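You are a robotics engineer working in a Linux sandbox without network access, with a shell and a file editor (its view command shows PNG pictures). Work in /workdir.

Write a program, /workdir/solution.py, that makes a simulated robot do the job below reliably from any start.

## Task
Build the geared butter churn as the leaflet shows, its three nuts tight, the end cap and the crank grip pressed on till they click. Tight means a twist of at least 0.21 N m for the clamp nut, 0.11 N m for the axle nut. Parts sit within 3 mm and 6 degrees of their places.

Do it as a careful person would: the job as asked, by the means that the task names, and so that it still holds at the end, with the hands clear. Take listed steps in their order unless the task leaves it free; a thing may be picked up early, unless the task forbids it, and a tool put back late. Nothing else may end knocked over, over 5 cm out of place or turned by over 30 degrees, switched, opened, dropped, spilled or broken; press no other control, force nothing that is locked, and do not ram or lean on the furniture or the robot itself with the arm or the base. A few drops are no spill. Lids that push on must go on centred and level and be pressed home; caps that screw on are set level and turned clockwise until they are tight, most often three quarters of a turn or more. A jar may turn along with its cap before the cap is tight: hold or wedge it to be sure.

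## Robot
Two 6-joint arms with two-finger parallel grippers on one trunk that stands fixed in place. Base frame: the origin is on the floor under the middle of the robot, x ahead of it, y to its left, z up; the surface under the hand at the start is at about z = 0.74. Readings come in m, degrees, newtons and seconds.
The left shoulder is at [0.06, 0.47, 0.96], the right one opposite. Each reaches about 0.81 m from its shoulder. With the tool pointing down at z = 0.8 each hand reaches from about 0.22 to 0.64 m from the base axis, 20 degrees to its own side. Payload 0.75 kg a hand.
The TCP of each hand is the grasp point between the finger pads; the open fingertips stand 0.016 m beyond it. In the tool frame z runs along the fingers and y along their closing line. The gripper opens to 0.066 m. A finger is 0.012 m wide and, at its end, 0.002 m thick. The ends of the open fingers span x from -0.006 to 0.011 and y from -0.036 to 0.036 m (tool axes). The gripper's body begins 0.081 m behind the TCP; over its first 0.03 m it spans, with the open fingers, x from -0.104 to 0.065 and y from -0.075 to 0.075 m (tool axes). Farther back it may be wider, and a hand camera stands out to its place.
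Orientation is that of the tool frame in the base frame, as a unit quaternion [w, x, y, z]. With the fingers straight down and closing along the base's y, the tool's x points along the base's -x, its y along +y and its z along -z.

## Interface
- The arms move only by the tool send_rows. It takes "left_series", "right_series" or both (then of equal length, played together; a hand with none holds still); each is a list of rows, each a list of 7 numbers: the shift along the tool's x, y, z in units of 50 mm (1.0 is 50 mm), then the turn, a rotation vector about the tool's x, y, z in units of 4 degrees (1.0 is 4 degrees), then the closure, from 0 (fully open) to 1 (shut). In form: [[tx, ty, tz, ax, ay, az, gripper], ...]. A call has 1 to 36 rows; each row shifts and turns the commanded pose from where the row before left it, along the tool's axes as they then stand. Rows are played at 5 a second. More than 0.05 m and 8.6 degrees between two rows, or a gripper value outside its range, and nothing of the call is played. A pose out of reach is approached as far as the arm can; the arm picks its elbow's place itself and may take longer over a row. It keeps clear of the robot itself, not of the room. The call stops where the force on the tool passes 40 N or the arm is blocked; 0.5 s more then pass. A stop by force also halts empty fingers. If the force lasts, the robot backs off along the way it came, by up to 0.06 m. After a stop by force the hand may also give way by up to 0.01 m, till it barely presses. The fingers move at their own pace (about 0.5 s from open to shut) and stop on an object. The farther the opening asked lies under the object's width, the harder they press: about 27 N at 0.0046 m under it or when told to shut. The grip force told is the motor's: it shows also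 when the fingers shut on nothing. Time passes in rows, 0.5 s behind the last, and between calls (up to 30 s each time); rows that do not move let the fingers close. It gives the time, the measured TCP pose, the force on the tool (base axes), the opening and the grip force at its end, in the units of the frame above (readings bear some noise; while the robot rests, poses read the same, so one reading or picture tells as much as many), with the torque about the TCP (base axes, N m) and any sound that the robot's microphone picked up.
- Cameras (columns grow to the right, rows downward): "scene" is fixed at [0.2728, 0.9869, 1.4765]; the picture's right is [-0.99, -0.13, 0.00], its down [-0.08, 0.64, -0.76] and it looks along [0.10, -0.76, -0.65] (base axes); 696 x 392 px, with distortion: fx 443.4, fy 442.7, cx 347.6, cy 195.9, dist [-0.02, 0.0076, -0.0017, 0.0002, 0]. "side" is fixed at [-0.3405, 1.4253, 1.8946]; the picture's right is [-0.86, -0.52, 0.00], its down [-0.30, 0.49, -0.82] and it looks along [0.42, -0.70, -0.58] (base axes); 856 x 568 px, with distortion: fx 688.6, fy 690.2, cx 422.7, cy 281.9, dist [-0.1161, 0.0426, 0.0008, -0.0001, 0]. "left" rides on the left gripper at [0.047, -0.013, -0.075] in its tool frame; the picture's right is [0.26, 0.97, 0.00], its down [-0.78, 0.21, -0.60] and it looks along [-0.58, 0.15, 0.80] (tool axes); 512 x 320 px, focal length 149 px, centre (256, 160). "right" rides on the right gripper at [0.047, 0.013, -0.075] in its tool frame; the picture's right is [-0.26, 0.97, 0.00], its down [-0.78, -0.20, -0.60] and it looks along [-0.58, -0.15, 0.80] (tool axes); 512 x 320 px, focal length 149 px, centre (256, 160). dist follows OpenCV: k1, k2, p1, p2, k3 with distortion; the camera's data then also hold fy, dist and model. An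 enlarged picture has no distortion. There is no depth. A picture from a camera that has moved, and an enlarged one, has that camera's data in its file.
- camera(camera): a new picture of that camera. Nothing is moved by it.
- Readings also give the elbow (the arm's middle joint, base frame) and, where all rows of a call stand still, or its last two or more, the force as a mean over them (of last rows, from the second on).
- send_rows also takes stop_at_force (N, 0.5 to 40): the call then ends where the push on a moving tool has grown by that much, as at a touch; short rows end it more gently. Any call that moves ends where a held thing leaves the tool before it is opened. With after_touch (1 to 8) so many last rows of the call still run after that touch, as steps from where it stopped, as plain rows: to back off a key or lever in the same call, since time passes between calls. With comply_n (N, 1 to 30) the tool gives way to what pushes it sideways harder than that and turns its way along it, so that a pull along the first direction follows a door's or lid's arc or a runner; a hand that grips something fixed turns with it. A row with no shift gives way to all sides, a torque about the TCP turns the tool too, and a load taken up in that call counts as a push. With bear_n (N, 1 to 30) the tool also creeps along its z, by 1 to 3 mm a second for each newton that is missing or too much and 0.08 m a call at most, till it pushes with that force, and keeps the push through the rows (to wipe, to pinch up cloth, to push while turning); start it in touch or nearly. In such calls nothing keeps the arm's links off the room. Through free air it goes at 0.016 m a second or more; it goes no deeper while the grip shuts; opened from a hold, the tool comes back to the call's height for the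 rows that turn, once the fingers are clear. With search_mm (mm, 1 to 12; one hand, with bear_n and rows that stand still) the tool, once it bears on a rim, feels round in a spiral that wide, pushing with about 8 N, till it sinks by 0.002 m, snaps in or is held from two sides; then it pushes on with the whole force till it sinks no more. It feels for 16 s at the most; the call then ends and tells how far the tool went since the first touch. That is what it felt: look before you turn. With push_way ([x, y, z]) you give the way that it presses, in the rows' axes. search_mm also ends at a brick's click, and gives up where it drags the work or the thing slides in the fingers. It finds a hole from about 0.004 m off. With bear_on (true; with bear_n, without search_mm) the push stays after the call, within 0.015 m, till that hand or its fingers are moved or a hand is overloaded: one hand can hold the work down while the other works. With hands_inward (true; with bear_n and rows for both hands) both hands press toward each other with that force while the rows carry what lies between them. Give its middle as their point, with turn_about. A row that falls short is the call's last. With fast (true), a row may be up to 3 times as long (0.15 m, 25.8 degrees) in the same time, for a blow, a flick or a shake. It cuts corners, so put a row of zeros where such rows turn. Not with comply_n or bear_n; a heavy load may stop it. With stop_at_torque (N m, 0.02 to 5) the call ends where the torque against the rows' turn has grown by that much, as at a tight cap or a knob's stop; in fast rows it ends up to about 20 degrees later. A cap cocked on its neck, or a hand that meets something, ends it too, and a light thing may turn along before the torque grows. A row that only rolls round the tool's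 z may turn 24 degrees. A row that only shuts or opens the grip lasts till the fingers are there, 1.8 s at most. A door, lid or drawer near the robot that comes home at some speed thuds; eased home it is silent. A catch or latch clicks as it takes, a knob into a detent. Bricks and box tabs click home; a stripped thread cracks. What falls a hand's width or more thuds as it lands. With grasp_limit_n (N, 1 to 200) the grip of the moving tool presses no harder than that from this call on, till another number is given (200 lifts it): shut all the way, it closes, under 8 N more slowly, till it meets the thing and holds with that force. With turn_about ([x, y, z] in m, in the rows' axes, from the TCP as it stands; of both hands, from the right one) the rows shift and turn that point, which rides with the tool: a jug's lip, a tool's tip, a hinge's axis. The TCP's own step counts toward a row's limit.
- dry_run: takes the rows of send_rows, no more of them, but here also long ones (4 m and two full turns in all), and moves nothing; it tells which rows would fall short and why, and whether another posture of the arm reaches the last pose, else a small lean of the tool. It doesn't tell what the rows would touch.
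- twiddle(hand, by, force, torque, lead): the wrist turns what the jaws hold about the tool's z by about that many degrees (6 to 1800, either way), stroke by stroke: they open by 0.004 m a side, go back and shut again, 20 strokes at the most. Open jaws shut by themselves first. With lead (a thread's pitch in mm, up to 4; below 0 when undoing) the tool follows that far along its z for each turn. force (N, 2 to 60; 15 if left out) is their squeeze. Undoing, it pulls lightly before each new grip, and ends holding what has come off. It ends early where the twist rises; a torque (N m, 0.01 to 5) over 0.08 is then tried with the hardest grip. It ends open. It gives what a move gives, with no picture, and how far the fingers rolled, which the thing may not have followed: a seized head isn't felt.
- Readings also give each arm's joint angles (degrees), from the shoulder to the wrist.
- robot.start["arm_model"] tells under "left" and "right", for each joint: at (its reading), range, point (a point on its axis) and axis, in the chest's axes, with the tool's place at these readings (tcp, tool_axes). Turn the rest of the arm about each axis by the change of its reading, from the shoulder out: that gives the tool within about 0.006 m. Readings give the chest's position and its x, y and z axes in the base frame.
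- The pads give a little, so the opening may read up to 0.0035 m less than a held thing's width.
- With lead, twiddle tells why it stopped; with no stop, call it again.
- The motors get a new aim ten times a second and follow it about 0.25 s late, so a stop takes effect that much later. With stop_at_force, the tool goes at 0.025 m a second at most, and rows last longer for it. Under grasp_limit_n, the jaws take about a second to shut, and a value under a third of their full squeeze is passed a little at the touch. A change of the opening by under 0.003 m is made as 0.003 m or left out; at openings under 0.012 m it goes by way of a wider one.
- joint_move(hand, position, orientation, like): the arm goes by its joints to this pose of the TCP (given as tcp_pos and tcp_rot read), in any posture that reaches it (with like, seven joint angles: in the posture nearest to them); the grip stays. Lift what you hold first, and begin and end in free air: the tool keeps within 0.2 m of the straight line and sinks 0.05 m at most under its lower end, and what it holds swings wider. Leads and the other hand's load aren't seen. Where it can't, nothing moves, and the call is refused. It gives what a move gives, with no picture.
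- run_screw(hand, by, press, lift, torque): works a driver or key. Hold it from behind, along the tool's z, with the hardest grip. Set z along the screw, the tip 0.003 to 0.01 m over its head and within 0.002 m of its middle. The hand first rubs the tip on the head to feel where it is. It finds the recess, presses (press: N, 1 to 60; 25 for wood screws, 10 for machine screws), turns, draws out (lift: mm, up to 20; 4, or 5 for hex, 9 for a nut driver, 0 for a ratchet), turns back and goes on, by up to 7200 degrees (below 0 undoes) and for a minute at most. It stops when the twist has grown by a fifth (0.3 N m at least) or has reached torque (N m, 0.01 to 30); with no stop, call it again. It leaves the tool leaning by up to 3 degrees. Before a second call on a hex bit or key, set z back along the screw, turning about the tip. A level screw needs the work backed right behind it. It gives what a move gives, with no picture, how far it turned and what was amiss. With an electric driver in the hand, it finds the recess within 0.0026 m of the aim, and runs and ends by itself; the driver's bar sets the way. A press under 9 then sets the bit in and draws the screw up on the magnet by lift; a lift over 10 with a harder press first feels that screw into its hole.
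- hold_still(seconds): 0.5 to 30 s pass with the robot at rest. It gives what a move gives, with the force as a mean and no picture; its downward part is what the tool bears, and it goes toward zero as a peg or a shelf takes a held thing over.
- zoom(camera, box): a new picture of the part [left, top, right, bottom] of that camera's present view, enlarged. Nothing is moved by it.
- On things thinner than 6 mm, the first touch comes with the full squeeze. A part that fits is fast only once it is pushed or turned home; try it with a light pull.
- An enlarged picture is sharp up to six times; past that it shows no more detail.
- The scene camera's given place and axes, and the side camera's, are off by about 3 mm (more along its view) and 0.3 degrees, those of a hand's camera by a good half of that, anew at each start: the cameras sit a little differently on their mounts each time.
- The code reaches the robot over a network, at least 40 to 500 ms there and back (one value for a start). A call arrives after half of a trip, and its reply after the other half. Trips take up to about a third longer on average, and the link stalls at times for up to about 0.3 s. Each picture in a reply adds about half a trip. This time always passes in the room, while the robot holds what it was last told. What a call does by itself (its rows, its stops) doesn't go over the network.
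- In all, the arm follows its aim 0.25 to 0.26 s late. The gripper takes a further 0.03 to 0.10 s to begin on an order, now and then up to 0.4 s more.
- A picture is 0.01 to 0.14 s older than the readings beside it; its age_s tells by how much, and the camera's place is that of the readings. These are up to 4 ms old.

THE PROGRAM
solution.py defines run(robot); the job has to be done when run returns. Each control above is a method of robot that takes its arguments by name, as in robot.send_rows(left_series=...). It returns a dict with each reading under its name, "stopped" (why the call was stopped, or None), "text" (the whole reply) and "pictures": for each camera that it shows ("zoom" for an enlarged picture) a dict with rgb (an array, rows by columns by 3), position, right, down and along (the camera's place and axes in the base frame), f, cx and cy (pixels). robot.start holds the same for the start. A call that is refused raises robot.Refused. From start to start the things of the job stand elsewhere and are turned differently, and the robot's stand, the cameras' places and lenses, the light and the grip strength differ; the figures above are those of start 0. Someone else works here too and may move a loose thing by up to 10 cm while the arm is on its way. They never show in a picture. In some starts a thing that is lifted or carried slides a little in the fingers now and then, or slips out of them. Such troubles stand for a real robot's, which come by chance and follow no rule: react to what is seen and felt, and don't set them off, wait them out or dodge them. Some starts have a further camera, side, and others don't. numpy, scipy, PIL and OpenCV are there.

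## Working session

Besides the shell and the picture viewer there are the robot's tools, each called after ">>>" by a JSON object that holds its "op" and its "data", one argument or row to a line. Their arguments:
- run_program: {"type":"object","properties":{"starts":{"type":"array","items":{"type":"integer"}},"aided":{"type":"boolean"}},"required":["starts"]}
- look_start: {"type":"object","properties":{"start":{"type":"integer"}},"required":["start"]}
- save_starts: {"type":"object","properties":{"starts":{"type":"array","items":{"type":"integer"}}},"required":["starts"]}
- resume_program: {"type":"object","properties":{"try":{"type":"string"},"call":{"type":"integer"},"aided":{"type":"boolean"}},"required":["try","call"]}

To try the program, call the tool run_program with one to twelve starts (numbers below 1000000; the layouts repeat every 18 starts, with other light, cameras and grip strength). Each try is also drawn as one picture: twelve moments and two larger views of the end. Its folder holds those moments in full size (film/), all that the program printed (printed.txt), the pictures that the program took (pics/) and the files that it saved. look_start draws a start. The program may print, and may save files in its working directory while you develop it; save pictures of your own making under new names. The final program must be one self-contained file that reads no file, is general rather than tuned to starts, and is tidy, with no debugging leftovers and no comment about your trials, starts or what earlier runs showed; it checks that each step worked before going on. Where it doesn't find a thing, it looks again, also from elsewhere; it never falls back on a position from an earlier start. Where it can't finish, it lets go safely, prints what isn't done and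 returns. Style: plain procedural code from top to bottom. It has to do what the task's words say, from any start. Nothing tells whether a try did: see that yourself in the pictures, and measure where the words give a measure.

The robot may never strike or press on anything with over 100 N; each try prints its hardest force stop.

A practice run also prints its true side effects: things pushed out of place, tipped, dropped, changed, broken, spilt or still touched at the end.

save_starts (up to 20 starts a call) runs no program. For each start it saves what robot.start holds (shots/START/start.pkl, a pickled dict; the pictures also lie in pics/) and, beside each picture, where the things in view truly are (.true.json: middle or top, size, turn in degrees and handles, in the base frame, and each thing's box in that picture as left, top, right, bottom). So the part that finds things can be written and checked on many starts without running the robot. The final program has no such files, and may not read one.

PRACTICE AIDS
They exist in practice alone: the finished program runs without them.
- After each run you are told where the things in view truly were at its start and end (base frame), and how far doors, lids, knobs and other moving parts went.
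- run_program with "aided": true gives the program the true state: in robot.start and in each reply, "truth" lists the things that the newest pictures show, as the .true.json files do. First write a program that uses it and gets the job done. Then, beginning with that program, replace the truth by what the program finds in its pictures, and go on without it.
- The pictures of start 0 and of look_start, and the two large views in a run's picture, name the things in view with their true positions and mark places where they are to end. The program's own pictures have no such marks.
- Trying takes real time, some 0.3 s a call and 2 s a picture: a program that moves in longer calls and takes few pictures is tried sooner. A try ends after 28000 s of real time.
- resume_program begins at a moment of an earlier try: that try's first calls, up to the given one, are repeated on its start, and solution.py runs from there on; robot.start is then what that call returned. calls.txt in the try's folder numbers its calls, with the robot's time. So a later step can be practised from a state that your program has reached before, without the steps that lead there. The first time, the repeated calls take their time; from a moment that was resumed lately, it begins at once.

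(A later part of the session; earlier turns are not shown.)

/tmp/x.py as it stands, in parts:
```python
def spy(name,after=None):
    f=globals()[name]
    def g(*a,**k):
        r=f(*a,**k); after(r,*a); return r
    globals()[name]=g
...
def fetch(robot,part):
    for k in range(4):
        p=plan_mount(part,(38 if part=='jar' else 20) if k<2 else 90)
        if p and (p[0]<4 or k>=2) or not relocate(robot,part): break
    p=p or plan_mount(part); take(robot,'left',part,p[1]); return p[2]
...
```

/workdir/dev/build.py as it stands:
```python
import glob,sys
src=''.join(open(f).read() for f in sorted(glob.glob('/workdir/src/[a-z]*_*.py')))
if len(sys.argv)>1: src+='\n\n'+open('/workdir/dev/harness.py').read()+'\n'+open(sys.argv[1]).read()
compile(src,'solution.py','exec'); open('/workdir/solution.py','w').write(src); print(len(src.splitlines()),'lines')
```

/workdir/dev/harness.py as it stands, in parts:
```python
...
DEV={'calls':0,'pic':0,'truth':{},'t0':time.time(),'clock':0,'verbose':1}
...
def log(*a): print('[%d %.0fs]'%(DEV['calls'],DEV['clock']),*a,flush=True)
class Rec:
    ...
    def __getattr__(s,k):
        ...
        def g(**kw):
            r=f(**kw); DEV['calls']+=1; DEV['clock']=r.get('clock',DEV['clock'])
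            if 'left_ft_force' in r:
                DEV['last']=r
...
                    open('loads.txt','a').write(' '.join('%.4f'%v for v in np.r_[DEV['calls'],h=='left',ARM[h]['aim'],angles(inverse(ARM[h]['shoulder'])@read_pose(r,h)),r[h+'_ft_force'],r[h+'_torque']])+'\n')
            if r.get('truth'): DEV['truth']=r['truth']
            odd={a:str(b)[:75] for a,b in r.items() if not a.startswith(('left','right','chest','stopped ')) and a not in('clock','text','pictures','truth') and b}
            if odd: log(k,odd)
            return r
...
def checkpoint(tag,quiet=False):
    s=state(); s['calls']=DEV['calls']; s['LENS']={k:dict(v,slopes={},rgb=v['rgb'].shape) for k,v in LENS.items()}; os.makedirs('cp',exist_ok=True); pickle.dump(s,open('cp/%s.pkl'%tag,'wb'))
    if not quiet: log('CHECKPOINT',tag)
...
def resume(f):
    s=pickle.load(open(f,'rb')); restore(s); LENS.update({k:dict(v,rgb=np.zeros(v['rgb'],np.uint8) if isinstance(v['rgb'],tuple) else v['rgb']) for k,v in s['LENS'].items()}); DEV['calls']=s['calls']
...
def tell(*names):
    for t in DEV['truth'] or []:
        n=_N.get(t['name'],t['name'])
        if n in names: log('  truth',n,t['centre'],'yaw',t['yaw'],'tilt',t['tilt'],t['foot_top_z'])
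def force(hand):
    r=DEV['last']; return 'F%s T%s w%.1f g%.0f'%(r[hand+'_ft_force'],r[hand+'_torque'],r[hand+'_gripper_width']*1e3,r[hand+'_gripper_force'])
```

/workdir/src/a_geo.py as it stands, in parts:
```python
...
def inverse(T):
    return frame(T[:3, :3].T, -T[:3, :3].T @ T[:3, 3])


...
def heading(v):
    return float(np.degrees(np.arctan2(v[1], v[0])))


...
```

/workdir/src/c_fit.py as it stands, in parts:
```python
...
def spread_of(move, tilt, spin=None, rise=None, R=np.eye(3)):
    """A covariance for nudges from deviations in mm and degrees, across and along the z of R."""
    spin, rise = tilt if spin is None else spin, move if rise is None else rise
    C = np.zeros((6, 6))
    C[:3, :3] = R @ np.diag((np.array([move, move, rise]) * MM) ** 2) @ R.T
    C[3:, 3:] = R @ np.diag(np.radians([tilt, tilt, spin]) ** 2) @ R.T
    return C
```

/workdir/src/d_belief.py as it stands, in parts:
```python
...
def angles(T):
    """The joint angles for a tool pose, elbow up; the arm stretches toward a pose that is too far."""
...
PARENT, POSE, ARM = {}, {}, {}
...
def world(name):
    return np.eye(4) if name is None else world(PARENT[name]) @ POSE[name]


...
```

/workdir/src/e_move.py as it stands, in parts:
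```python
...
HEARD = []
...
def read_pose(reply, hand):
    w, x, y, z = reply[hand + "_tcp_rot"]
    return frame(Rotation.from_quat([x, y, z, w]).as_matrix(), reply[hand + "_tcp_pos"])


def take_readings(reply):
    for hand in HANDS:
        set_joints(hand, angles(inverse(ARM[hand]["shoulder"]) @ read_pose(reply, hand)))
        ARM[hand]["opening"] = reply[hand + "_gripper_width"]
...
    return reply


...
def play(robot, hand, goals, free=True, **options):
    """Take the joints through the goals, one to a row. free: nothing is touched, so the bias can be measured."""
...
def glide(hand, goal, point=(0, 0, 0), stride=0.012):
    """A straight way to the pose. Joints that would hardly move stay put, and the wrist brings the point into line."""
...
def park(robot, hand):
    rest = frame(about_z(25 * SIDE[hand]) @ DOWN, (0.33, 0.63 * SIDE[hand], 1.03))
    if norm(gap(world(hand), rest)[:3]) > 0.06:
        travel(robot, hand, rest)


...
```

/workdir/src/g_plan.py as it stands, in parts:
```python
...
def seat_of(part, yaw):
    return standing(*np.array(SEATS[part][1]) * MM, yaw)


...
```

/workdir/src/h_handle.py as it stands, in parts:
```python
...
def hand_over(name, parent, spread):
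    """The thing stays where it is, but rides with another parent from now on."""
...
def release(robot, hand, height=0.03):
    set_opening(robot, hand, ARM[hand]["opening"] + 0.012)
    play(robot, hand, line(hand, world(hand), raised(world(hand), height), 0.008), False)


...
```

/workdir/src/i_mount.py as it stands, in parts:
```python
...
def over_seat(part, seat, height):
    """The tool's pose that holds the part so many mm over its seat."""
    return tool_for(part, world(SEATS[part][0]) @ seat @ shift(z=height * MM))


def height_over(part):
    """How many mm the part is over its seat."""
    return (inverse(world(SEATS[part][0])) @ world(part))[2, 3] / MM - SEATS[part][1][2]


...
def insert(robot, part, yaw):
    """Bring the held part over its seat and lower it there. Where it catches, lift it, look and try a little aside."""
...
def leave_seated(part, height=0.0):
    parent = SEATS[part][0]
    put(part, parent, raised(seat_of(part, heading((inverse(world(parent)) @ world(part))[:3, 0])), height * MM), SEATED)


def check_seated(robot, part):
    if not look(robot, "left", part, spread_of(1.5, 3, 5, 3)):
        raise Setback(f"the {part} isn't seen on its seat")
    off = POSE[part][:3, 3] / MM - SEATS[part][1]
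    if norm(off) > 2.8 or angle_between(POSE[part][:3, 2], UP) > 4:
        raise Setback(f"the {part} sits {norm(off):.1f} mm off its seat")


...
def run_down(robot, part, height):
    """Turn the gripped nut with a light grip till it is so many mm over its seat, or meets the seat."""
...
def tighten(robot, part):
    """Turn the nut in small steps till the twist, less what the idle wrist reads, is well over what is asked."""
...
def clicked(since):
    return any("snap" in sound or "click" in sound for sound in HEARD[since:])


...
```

```bash
cd /workdir; d=$(ls -d runs/* | tail -1); echo $d; head -c -2400 $d/printed.txt | cut -c1-200
```

```text
runs/029_start0
[559 652s] -4 2.1 F[0.0, 0.2, 13.6] T[0.22, 0.2, -0.01] w15.0 g27
[560 653s] -6 1.9 F[-0.3, 0.5, 14.9] T[0.24, 0.23, 0.01] w15.0 g27
[561 654s] send_rows {'heard': 'snap'}
[561 654s] TEXT ['heard: snap']
[561 654s] -8 1.1 F[-2.0, 1.2, 16.5] T[0.23, 0.28, -0.01] w15.0 g27
[562 655s] -10 1.0 F[-2.7, 2.3, 18.3] T[0.18, 0.36, -0.07] w15.0 g28
[563 657s] -12 0.8 F[-5.4, 2.5, 19.3] T[0.24, 0.22, -0.01] w15.0 g27
[564 658s] -14 -0.2 F[-10.2, 6.6, 17.2] T[-0.01, -0.01, -0.1] w15.4 g27
[565 659s] -16 -0.7 F[-4.9, 2.9, 20.2] T[0.25, 0.34, -0.02] w15.0 g27
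[566 660s] -18 -2.2 F[-5.2, 3.0, 21.1] T[0.27, 0.31, -0.02] w15.0 g27
[567 661s] -20 -3.5 F[-8.1, 5.6, 18.9] T[0.24, 0.16, 0.01] w15.0 g27
[571 665s] seated end cap [-0.26 -0.08  0.44] 0.0 deg
[571 665s]   truth end cap [0.455, 0.229, 0.911] yaw -82.0 tilt 0 [0.904, 0.919]
[571 665s] CHECKPOINT cap
[585 684s]  o5 right large gear m0.63 n2019 z2.6 d [ 4.   0.2  0.8  0.1 -0.2  0.3] s1
[587 686s]  o6 right large gear m0.66 n2870 z3.2 d [-0.3 -0.3  0.6 -0.  -0.1 -0.1] s3
[595 694s]  o7 right large gear m0.67 n1923 z2.4 d [ 0.8  0.9 -0.   0.1  0.   0.1] s2
[595 694s] took right large gear tilt 0 in hand [-0.8  0.   0.4 -0.3 -0.1 -0. ] F[-0.4, -0.9, -5.5] T[0.09, -0.06, 0.0] w21.1 g27
[597 698s]  o8 right large gear m0.66 n1975 z2.4 d [-0.   0.   0.  -0.   0.1  0. ] s0
[604 705s]  o9 right large gear m0.65 n1847 z2.5 d [-0.1 -0.   1.2 -0.1  0.1  1.3] s1
[604 705s] set down large gear [ 2.4  1.8  0.  -0.   0.   1. ] [342.42   1.82 740.  ]
[604 705s]   truth large gear [0.345, 0.003, 0.754] yaw 26.0 tilt 0 [0.74, 0.768]
[608 719s]  o10 left large gear m0.69
```

```bash
cd /workdir
python3 - <<'EOF'
s=open('dev/harness.py').read()
s=s.replace("            if 'left_ft_force' in r: DEV['last']=r\n","""            if 'left_ft_force' in r:
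                DEV['last']=r
                if k=='send_rows' and not r['stopped'] and DEV.get('keep'):
                    h='left' if 'left_series' in kw else 'right'
                    open('loads.txt','a').write(' '.join('%.4f'%v for v in np.r_[DEV['calls'],h=='left',ARM[h]['aim'],angles(inverse(ARM[h]['shoulder'])@read_pose(r,h)),r[h+'_ft_force'],r[h+'_torque']])+'\\n')
""")
s=s.replace("""            extra=[l for l in r.get('text','').splitlines() if not l.startswith(('left','right','chest','clock','stopped','truth')) and k not in('zoom','camera')]
            if extra: log('TEXT',str(extra)[:200])
""","")
open('dev/harness.py','w').write(s)
s=open('src/e_move.py').read()
s=s.replace('HEARD.append(reply["text"])','HEARD.append(reply.get("heard") or "")'); open('src/e_move.py','w').write(s)
s=open('src/i_mount.py').read()
s=s.replace('any("click" in text for text in HEARD[since:])','any("snap" in sound or "click" in sound for sound in HEARD[since:])'); open('src/i_mount.py','w').write(s)
EOF
cat > dev/x9.py <<'EOF'
def run(robot):
    robot=Rec(robot); resume('/workdir/runs/029_start0/cp/axleon.pkl'); DEV['keep']=1; DEV['verbose']=0; hand='left'
    part='axle nut'; hand_over(part,'gear plate',spread_of(0.3,0.3,3,0.5))
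    spy('grip_nut',lambda r,robot,part,*a: (log('nut %.1f'%height_over(part),force(hand)),tell(part)))
    run_down(robot,part,-3); tighten(robot,part); release(robot,hand); check_seated(robot,part); checkpoint('axle')
    DEV['verbose']=1
    part='crank grip'; insert(robot,part,fetch(robot,part)); checkpoint('gripon')
    seat=seat_of(part,heading((inverse(world('large gear'))@world(part))[:3,0])); n=len(HEARD)
    for h in np.arange(-4,-28,-3):
        r=play(robot,hand,glide(hand,over_seat(part,seat,h),POSE[part][:3,3]),False); log(h,'%.1f'%height_over(part),force(hand))
        if r['stopped'] or clicked(n): break
    play(robot,hand,[ARM[hand]['joints']],False); leave_seated(part); release(robot,hand); check_seated(robot,part); park(robot,hand)
EOF
cat dev/xbase.py dev/x9.py > /tmp/x.py; python3 dev/build.py /tmp/x.py
```

```text
1663 lines
```

>>> {"op": "resume_program", "data": {
  "try": "029_start0",
  "call": 707,
  "aided": true
}}

```text
start 0: the program ran to its end; ended at 1083 s after 184 calls; force stops 0; side effects: none; picture: runs/030_start0/film.png
truly, at the start (base frame, m): churn stand middle [0.454, 0.229, 0.814], turned -85.0 degrees; churn jar middle [0.627, 0.451, 0.795], turned 114.0 degrees; churn paddle middle [0.422, 0.591, 0.816], turned 21.0 degrees; seal ring middle [0.636, 0.203, 0.746], turned -142.0 degrees; gear plate middle [0.538, 0.028, 0.771], turned -90.0 degrees; shaft bush middle [0.575, 0.347, 0.748], turned 125.0 degrees; small gear middle [0.295, 0.221, 0.749], turned -172.0 degrees; large gear middle [0.361, -0.253, 0.754], turned -15.0 degrees; clamp nut middle [0.311, 0.314, 0.748], turned -61.0 degrees; clamp nut middle [0.397, 0.002, 0.748], turned 97.0 degrees; axle nut middle [0.284, 0.071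, 0.748], turned 123.0 degrees; end cap middle [0.387, 0.427, 0.747], turned -54.0 degrees; crank grip middle [0.432, -0.119, 0.751], turned -132.0 degrees; leaflet middle [0.732, -0.122, 0.873], turned -86.0 degrees
truly, at the end (base frame, m): churn stand middle [0.454, 0.229, 0.814], turned -85.0 degrees; churn jar middle [0.455, 0.229, 0.809], turned 92.0 degrees; churn paddle middle [0.455, 0.229, 0.836], turned -31.0 degrees; seal ring middle [0.454, 0.229, 0.862], turned -144.0 degrees; gear plate middle [0.46, 0.23, 0.892], turned -85.0 degrees; shaft bush middle [0.454, 0.229, 0.876], turned 118.0 degrees; small gear middle [0.455, 0.229, 0.893], turned -111.0 degrees; large gear middle [0.504, 0.234, 0.898], turned -55.0 degrees; clamp nut middle [0.461, 0.157, 0.882], turned 126.0 degrees; clamp nut middle [0.447, 0.301, 0.882], turned 37.0 degrees; axle nut middle [0.504, 0.234, 0.921], turned 155.0 degrees; end cap middle [0.455, 0.229, 0.911], turned -81.0 degrees; crank grip middle [0.526, 0.25, 0.916], turned 26.0 degrees
s0
[839 1026s] set down crank grip [-0.3 -0.1 -0.  -0.  -0.   0.6] [399.74 419.88 740.  ]
[839 1026s]   truth crank grip [0.401, 0.419, 0.764] yaw -32.0 tilt 0 [0.74, 0.788]
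[842 1033s]  o21 left crank grip m0.80 n498 z4.9 d [-0.1 -0.  -0.3 -0.  -0.   0. ] s0
[844 1034s]  o22 left crank grip m0.79 n729 z6.0 d [ 0.2  0.1  0.   0.  -0.1  0. ] s1
[851 1042s]  o23 left crank grip m0.74 n513 z4.0 d [-0.7  0.2 -0.2  0.3  0.2  0.8] s1
[851 1042s] took left crank grip tilt -1 in hand [-0.7 -0.1  0.4  0.2 -0.4 -0.7] F[-0.3, -0.3, -3.8] T[-0.06, -0.14, -0.02] w21.1 g27
[853 1047s]  o24 left crank grip m0.74 n531 z4.0 d [ 0.   0.  -0.1 -0.   0.1 -0.1] s0
[854 1047s]  o25 left gear plate m0.62 n596 z2.9 d [-0.9  0.8  1.3  0.1  0.2  0. ] s2
[855 1047s]  o26 left large gear m0.69 n1737 z3.3 d [-0.9 -0.2 -0.2 -0.  -0.1 -0.4] s34
[858 1050s]  o27 left crank grip m0.64 n532 z4.0 d [-0. -0. -0. -0.  0. -0.] s0
[859 1050s]  o28 left gear plate m0.63 n606 z2.8 d [ 0.6 -0.1 -0.4 -0.1 -0.1 -0. ] s3
[860 1050s]  o29 left large gear m0.72 n1644 z3.2 d [-0.6  0.  -0.3 -0.   0.  -0.3] s19
[867 1057s] lower crank grip from 16.0 False [ 0.9 -0.4 16.1 -0.3 -0.3  0. ] sd [0.4 0.4 0.4 0.2 0.2 1.1] F[1.7, -1.3, 2.4] T[0.04, 0.16, 0.01] w21.1 g27
[869 1058s]  o30 left crank grip m0.65 n517 z4.0 d [-0.  0. -0. -0.  0. -0.] s0
[870 1058s]  o31 left gear plate m0.62 n603 z2.7 d [ 0.1 -0.3 -0.1  0.1 -0.   0.1] s1
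[871 1058s]  o32 left large gear m0.72 n1670 z3.0 d [-0.4  0.1 -0.3  0.   0.  -0.1] s10
[878 1066s] send_rows {'heard': 'snap'}
[878 1066s] lower crank grip from 14.1 True [ 2.1  0.6 -0.3 -0.5 -0.2  0.3] sd [0.4 0.4 0.4 0.2 0.2 1. ] F[-4.4, 1.2, 4.9] T[-0.02, -0.1, 0.08] w21.1 g27
[878 1066s] CHECKPOINT gripon
[879 1067s] -4 -0.1 F[3.2, -0.2, 4.7] T[-0.11, 0.1, -0.07] w21.1 g27
[880 1068s] -7 -0.4 F[2.9, -1.4, 10.7] T[0.21, 0.21, -0.01] w21.1 g27
[881 1069s] -10 -0.5 F[-0.1, 1.5, 11.1] T[0.11, 0.25, 0.05] w21.1 g26
[882 1070s] -13 -0.6 F[0.4, 0.5, 16.2] T[0.24, 0.27, -0.11] w21.1 g27
[883 1071s] -16 -0.8 F[-6.9, 2.5, 14.5] T[0.13, 0.09, -0.03] w21.1 g27
[884 1072s] -19 -1.0 F[0.1, 0.4, 19.7] T[0.24, 0.26, -0.01] w21.1 g26
[885 1074s] -22 -2.1 F[-8.5, 4.5, 17.4] T[-0.11, -0.05, -0.13] w21.1 g27
[886 1075s] -25 -3.1 F[-0.7, -0.2, 20.6] T[0.13, 0.16, -0.02] w21.1 g27
[890 1079s]  o33 left crank grip m0.66 n550 z5.1 d [ 2.2 -1.3  0.1 -0.   0.1 -1.2] s8
[890 1079s] seated crank grip [1.27 0.42 0.05] 0.1 deg
[890 1079s]   truth crank grip [0.526, 0.25, 0.916] yaw 26.0 tilt 0 [0.892, 0.94]
```

```bash
cd /workdir; d=$(ls -d runs/* | tail -1); echo $d; head -c -2400 $d/printed.txt | cut -c1-200
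```

```text
runs/030_start0
[713 823s] nut 6.8 F[0.1, 0.2, 4.9] T[0.02, 0.24, -0.01] w24.3 g8
[713 823s]   truth axle nut [0.504, 0.234, 0.927] yaw 5.0 tilt 0 [0.919, 0.935]
[719 835s] nut 6.0 F[5.6, -3.3, 0.6] T[-0.04, 0.08, 0.03] w24.6 g9
[719 835s]   truth axle nut [0.504, 0.234, 0.926] yaw 68.0 tilt 0 [0.918, 0.934]
[726 848s] nut 5.4 F[-0.8, -0.1, -1.0] T[-0.01, 0.08, -0.02] w24.3 g8
[726 848s]   truth axle nut [0.504, 0.234, 0.925] yaw 132.0 tilt 0 [0.917, 0.933]
[733 861s] nut 4.5 F[0.2, -0.4, -0.7] T[0.01, 0.05, 0.0] w23.4 g8
[733 861s]   truth axle nut [0.504, 0.234, 0.924] yaw -167.0 tilt 0 [0.916, 0.932]
[739 875s] nut 3.7 F[5.4, -2.8, 2.9] T[0.03, 0.13, 0.02] w24.3 g8
[739 875s]   truth axle nut [0.504, 0.234, 0.923] yaw -104.0 tilt 0 [0.915, 0.931]
[745 885s] nut 2.9 F[3.0, -0.6, 2.7] T[-0.01, -0.06, -0.05] w24.3 g8
[745 885s]   truth axle nut [0.504, 0.234, 0.922] yaw -40.0 tilt 0 [0.914, 0.931]
[751 898s] nut 2.0 F[6.7, -3.5, 1.9] T[0.05, 0.15, -0.01] w23.7 g8
[751 898s]   truth axle nut [0.504, 0.234, 0.922] yaw 21.0 tilt 0 [0.914, 0.93]
[759 913s] nut 1.4 F[1.4, -1.3, 0.1] T[0.03, -0.08, -0.02] w23.4 g8
[759 913s]   truth axle nut [0.504, 0.234, 0.921] yaw 162.0 tilt 0 [0.913, 0.929]
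[760 914s] send_rows {'stopped': 'stopped in row 2 (left hand): the torque grew by the amount asked; the comm'}
[760 914s] run down axle nut 1.4
0.06 0.09 0.05 0.07 0.08 0.09 0.06 [775 928s] nut 1.3 F[2.7, 0.0, 1.5] T[-0.09, 0.04, 0.05] w23.0 g27
[775 928s]   truth axle nut [0.504, 0.234, 0.921] yaw 155.0 tilt 0 [0.913, 0.929]
0.30 0.45 [781 933s] seated axle nut [-0.35 -0.08  1.29] 0.3 deg
[781 933s]   truth axle nut [0.504, 0.234, 0.921] yaw 155.0 tilt 0 [0.913, 0.929]
[781 933s] CHECKPOINT axle
[785 945s]  o11 right crank grip m0.81 n523 z3.1 d [ 0.1  1.6 -0.6  0.2 -0.2 -0.1] s1
[788 948s]  o12 right crank grip m0.74 n727 z3.9 d [ 0.1  0.1  0.3 -0.2 -0.2  0. ] s0
[802 962s]  o13 right crank grip m0.73 n582 z2.6 d [-0.6 -0.8  0.4 -0.1  0.8 -0.1] s2
[802 962s] took right crank grip tilt -1 in hand [ 0.4 -0.2 -2.3 -0.8  0.5 -0.1] F[0.1, -0.2, -4.3] T[0.04, -0.06, -0.03] w21.4 g27
[804 965s]  o14 right crank grip m0.72 n588 z2.6 d [ 0.  -0.  -0.   0.   0.4  0. ] s0
[812 974s]  o15 right crank grip m0.81 n499 z2.7 d [-3.3  0.8  0.1  0.4  0.3  0.9] s1
[812 974s] set down crank grip [-0.8  0.5  0.1  0.4  0.4  1. ] [310.82 -21.99 749.1 ]
[812 974s]   truth crank grip [0.32, 0.001, 0.751] yaw 173.0 tilt 86 [0.735, 0.767]
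[817 996s]  o16 left crank grip m0.80 n546 z3.4 d [ 0.1  0.5 -0.1 -0.2  0.3 -0.3] s1
[822 1001s]  o17 left crank grip m0.75 n811 z5.6 d [-0.   0.3  0.2  0.5  1.2  0.1] s1
[829 1008s]  o18 left crank grip m0.79 n555 z4.7 d [ 0.7 -0.5  0.5 -0.3  0.1 -0.8] s1
[829 1008s] took left crank grip tilt 44 in hand [ 0.5 -0.6  0.5  1.   0.   0.3] F[3.6, -5.1, -6.0] T[-0.04, -0.1, 0.04] w21.4 g27
[832 1019s]  o19 left crank grip m0.73 n561 z4.7 d [-0.   0.   0.   0.  -0.   0.3] s0
[839 1026s]  o20 left crank grip m0.81 n496 z5.0 d [-0.3  0.3 -0.3 -0.  -0.1  0.7] s0
[839 1026s] set down crank grip [-0.3 -0.1 -0.  -0.  -0.   0.6] [399.74 419.88 740.  ]
[839 1026s
```

```bash
cd /workdir; wc -l src/*.py dev/*.py; cat src/a_geo.py src/b_shapes.py
```

```text
    90 src/a_geo.py
   148 src/b_shapes.py
   236 src/c_fit.py
   136 src/d_belief.py
   224 src/e_move.py
   104 src/f_look.py
   323 src/g_plan.py
   139 src/h_handle.py
   147 src/i_mount.py
     4 dev/build.py
    76 dev/harness.py
    36 dev/kin1.py
    30 dev/kin2.py
    32 dev/kin3.py
    23 dev/kin4.py
    23 dev/layouts.py
   125 dev/lib0.py
     8 dev/ov.py
    14 dev/plot.py
    47 dev/sf.py
   119 dev/shapefit.py
    22 dev/t_ekf.py
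    12 dev/t_fit.py
    40 dev/t_plan.py
    39 dev/vt.py
    18 dev/x1.py
    17 dev/x2.py
    30 dev/x3.py
    12 dev/x4.py
    30 dev/x5.py
    36 dev/x6.py
    23 dev/x7.py
    27 dev/x8.py
    12 dev/x9.py
    25 dev/xbase.py
  2427 total
import time

import cv2
import numpy as np
from scipy.spatial.transform import Rotation

MM = 1e-3
UP = np.array([0.0, 0.0, 1.0])
DOWN = np.diag([-1.0, 1.0, -1.0])


# ---------------------------------------------------------------- poses

def frame(R=np.eye(3), p=(0, 0, 0)):
    T = np.eye(4)
    T[:3, :3] = R
    T[:3, 3] = p
    return T


def shift(x=0.0, y=0.0, z=0.0):
    return frame(p=(x, y, z))


def turn(vector):
    return cv2.Rodrigues(np.array(vector, float))[0]


def turn_of(R):
    return Rotation.from_matrix(R).as_rotvec()


def about_z(degrees):
    return turn((0, 0, np.radians(degrees)))


def about_y(degrees):
    return turn((0, np.radians(degrees), 0))


def about_x(degrees):
    return turn((np.radians(degrees), 0, 0))


def inverse(T):
    return frame(T[:3, :3].T, -T[:3, :3].T @ T[:3, 3])


def carry(T, points):
    return np.asarray(points, float) @ T[:3, :3].T + T[:3, 3]


def unit(v):
    v = np.asarray(v, float)
    return v / np.maximum(np.linalg.norm(v, axis=-1, keepdims=True), 1e-12)


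def norm(v):
    return float(np.linalg.norm(v))


def heading(v):
    return float(np.degrees(np.arctan2(v[1], v[0])))


def wrap(degrees, period=360.0):
    return (degrees + period / 2) % period - period / 2


def angle_between(a, b):
    return float(np.degrees(np.arccos(np.clip(unit(a) @ unit(b), -1, 1))))


def swing(a, b):
    """The smallest rotation that takes direction a to direction b."""
    return turn(unit(np.cross(a, b)) * np.radians(angle_between(a, b)))


def nudge(T, step):
    """T turned about its own origin by step[3:] and moved by step[:3], both in outer axes."""
    return frame(turn(step[3:]) @ T[:3, :3], T[:3, 3] + step[:3])


def gap(A, B):
    """The step for nudge that takes A to B."""
    return np.r_[B[:3, 3] - A[:3, 3], turn_of(B[:3, :3] @ A[:3, :3].T)]


def standing(x, y, z, yaw=0.0):
    return frame(about_z(yaw), (x, y, z))


# ---------------------------------------------------------------- shapes of the parts (mm)

def loft(rings, colour, crease=25.0, strength=1.0):
    """A surface through closed rings of points, listed from the underside out, up and in again."""
    V = np.array(rings, float) * MM
    W = np.roll(V, -1, axis=1)
    normal = unit(np.cross(W[1:] - V[:-1], V[1:] - W[:-1]))
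    tris = np.concatenate([np.stack([V[:-1], W[:-1], W[1:]], 2).reshape(-1, 3, 3),
                           np.stack([V[:-1], W[1:], V[1:]], 2).reshape(-1, 3, 3)])
    tris = tris[np.linalg.norm(np.cross(tris[:, 1] - tris[:, 0], tris[:, 2] - tris[:, 0]), axis=1) > 1e-12]
    edges = np.concatenate([np.stack([V[1:-1], W[1:-1], normal[:-1], normal[1:]], 2).reshape(-1, 4, 3),
                            np.stack([V[:-1], V[1:], normal, np.roll(normal, 1, axis=1)], 2).reshape(-1, 4, 3)])
    bend = np.degrees(np.arccos(np.clip((edges[:, 2] * edges[:, 3]).sum(1), -1, 1)))
    real = (bend > 0.5) & (np.linalg.norm(edges[:, 1] - edges[:, 0], axis=1) > 1e-6)
    n = int(real.sum())
    return {"tris": tris, "edges": edges[real], "sharp": bend[real] > crease,
            "colour": np.full(n, colour), "strength": np.full(n, strength)}


def circle(radius, sides=48, centre=(0, 0), start=0.0):
    a = np.radians(start + np.arange(sides) * 360.0 / sides)
    return np.c_[np.cos(a), np.sin(a)] * radius + centre


def level(outline, z):
    return np.c_[outline, np.full(len(outline), float(z))]


def lathe(profile, colour, centre=(0, 0), sides=48, start=0.0, **options):
    return loft([level(circle(r, sides, centre, start), z) for r, z in profile], colour, **options)


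def slab(outline, low, high, colour, **options):
    middle = outline * 0 + outline.mean(0)
    return loft([level(middle, low), level(outline, low), level(outline, high), level(middle, high)], colour, **options)


def joined(*shapes):
    return {key: np.concatenate([s[key] for s in shapes]) for key in shapes[0]}


def placed(shape, T):
    edges = shape["edges"] @ T[:3, :3].T
    edges[:, :2] += T[:3, 3]
    return dict(shape, tris=carry(T, shape["tris"]), edges=edges)


def arc(radius, first, last, pieces, centre=(0, 0)):
    a = np.radians(np.linspace(first, last, pieces + 1))
    return np.c_[np.cos(a), np.sin(a)] * radius + centre


def teeth(count, flank, phase=0.0):
    """A gear's outline from one flank, given as (radius, half width) from root to tip."""
    tooth = [(r, -np.arcsin(w / r)) for r, w in flank] + [(r, np.arcsin(w / r)) for r, w in flank[::-1]]
    return np.array([(r * np.cos(a + b), r * np.sin(a + b))
                     for b in np.radians(phase + np.arange(count) * 360.0 / count) for r, a in tooth])


def hole(radius, low, high, colour, centre=(0, 0), sides=20):
    return lathe([(radius + 0.1, high), (radius, high), (radius, low), (radius + 0.1, low)], colour, centre, sides, crease=45)


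def knob(radius, collar, collar_top, bore, colour):
    """A nut or bush: a round body on a narrower collar, bored through."""
    return lathe([(bore, 0), (collar, 0), (collar, collar_top), (radius - 0.6, collar_top), (radius, collar_top + 0.6),
                  (radius, 15.4), (radius - 0.6, 16), (bore + 0.9, 16), (bore, 15.1), (bore, 0), (collar, 0)], colour, crease=40)


def stand_shape():
    corners = ((70, 42), (-70, 42), (-70, -42), (70, -42))
    base = np.concatenate([arc(20, 90 * k, 90 * k + 90, 3, c) for k, c in enumerate(corners)])
    ring = lathe([(58, 12.3), (58, 25), (53.4, 25), (53.2, 18), (53.2, 12.3), (58, 12.3)], BLUE)
    rods = [lathe([(4, 12.3), (4, 146), (3, 147), (0, 147)], STEEL, (x, 0), 16, crease=50) for x in (-ROD, ROD)]
    return joined(slab(base, 2.7, 12.3, BLUE), ring, *rods)


def jar_shape():
    wall = lathe([(0, 0), (47, 0), (50, 4.2), (50, 110), (46.45, 110), (46.45, 7.6), (0, 7.6)], GLASS, sides=64, crease=60)
    pin = lathe([(3, 7.6), (3, 44.3), (1, 46), (0, 46)], STEEL, sides=12, crease=70)
    return joined(dict(wall, tris=wall["tris"][:0]), pin)


def paddle_shape():
    corners = ((36, 62), (-36, 62), (-36, 4), (36, 4))
    face = np.concatenate([arc(4, 90 * k, 90 * k + 90, 2, c) for k, c in enumerate(corners)])
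    blade = placed(slab(face, -3, 3, WOOD, crease=60), frame(about_x(90)))
    square = 2.9 * np.sqrt(2)
    return joined(blade, placed(blade, frame(about_z(90))),
                  lathe([(0, 0), (9, 0), (9, 71), (6.5, 74), (0, 74)], WOOD, sides=24, crease=70),
                  lathe([(4, 74), (4, 124), (0, 124)], STEEL, sides=16),
                  lathe([(square, 124), (square, 141), (0.7 * square, 144), (0, 144)], STEEL, sides=4, start=45),
                  lathe([(2, 144), (2, 149.8), (1.1, 151), (0, 151)], STEEL, sides=12, crease=70))


def plate_shape():
    rim = np.concatenate([arc(14, -90, 90, 8, (ROD, 0)), arc(53.15, 15.3, 72.4, 8), arc(16.1, -1.1, 181.1, 10, (0, AXLE))[1:-1],
                          arc(53.15, 107.6, 164.7, 8), arc(14, 90, 270, 8, (-ROD, 0)), arc(53.15, 195.3, 344.7, 20)])
    return joined(slab(rim, 7.4, 12.6, BLUE, crease=40), hole(8.75, 7.4, 12.6, BLUE, sides=24),
                  hole(4.9, 7.4, 12.6, BLUE, (ROD, 0)), hole(4.9, 7.4, 12.6, BLUE, (-ROD, 0)),
                  lathe([(38, 0), (41, 0), (41, 7)], BLUE, strength=0.0),
                  lathe([(11, 12.6), (11, 22.9), (0, 22.9)], BLUE, (0, AXLE), 24),
                  lathe([(4, 22.9), (4, 51.2), (2.6, 51.3), (2.6, 62), (1.6, 63), (0, 63)], STEEL, (0, AXLE), 16))


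def small_gear_shape():
    bore = circle(3.3 * np.sqrt(2), 4, start=45)
    return joined(slab(teeth(12, [(12, 1.83), (15.24, 1.57), (17.46, 0.55)]), 0, 8, WHITE, crease=40),
                  lathe([(9, 8), (9, 18), (0, 18)], WHITE), loft([level(bore * 1.02, 18), level(bore, 18), level(bore, 0)], WHITE))


def large_gear_shape():
    return joined(slab(teeth(28, [(32.08, 1.95), (35.29, 1.57), (37.42, 0.58)]), 0, 8, RED, crease=40),
                  lathe([(11, 8), (11, 28), (4.3, 28), (4.3, 0)], RED),
                  lathe([(2.9, 8), (2.9, 24.5), (1.7, 26), (0, 26)], STEEL, (0, CRANK), 16))


def fingers_shape(opening):
    """Both fingers in the tool's axes. Their inner faces lean apart toward the palm."""
    face = np.array([(-1.4, 16), (8.7, 16), (19.3, -39), *arc(7.5, 45, -75, 5, (20.7, -50.5)),
                     (19.3, -60), (19.3, -81), (-19.3, -81), (-19.3, -59), (-24, -57), (-25.5, -52)])
    inner = np.c_[face[:, 0], 0.1013 * (16 - face[:, 1]), face[:, 1]]
    outer = np.c_[face[:, 0], [2, 2, 26.2] + [25.5] * 6 + [27, 28, 24, 24, 24, 24], face[:, 1]]
    one = placed(loft([inner * 0 + inner.mean(0), inner, outer, outer * 0 + outer.mean(0)], BLACK, crease=50), shift(y=opening / 2))
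    one["strength"] = 1.0 * (one["edges"][:, :2, 2].max(1) > -45 * MM)
    return joined(one, dict(one, tris=(one["tris"] * (1, -1, 1))[:, ::-1], edges=one["edges"] * (1, -1, 1)))


ROD, AXLE, CRANK = 72.2, 51.0, 26.0
BLUE, STEEL, GLASS, WOOD, ORANGE, BRASS, GREEN, WHITE, RED, BLACK = range(10)
SHAPES = {
    "stand": stand_shape(),
    "jar": jar_shape(),
    "paddle": paddle_shape(),
    "seal ring": lathe([(42.45, 0), (44.8, 0), (46.3, 2), (46.3, 7.9), (52, 7.9), (52, 11.8), (43.9, 11.8), (42.45, 10.2),
                        (42.45, 0), (44.8, 0)], ORANGE, sides=64, crease=45),
    "gear plate": plate_shape(),
    "clamp nut": knob(13.7, 8, 4, 4.2, BRASS),
    "bush": knob(11.9, 8, 6, 4.3, GREEN),
    "small gear": small_gear_shape(),
    "end cap": lathe([(0, 0), (7.45, 0), (7.85, 0.4), (7.85, 13), (4.9, 15), (0, 15)], RED, crease=60),
    "large gear": large_gear_shape(),
    "axle nut": knob(12.3, 7.5, 4, 3.3, BLACK),
    "crank grip": lathe([(0, 0), (8.7, 0), (9.5, 0.8), (9.5, 20), (11.5, 36), (10.4, 44.3), (5.2, 48), (0, 48)],
                        WOOD, sides=32, crease=70),
}
```

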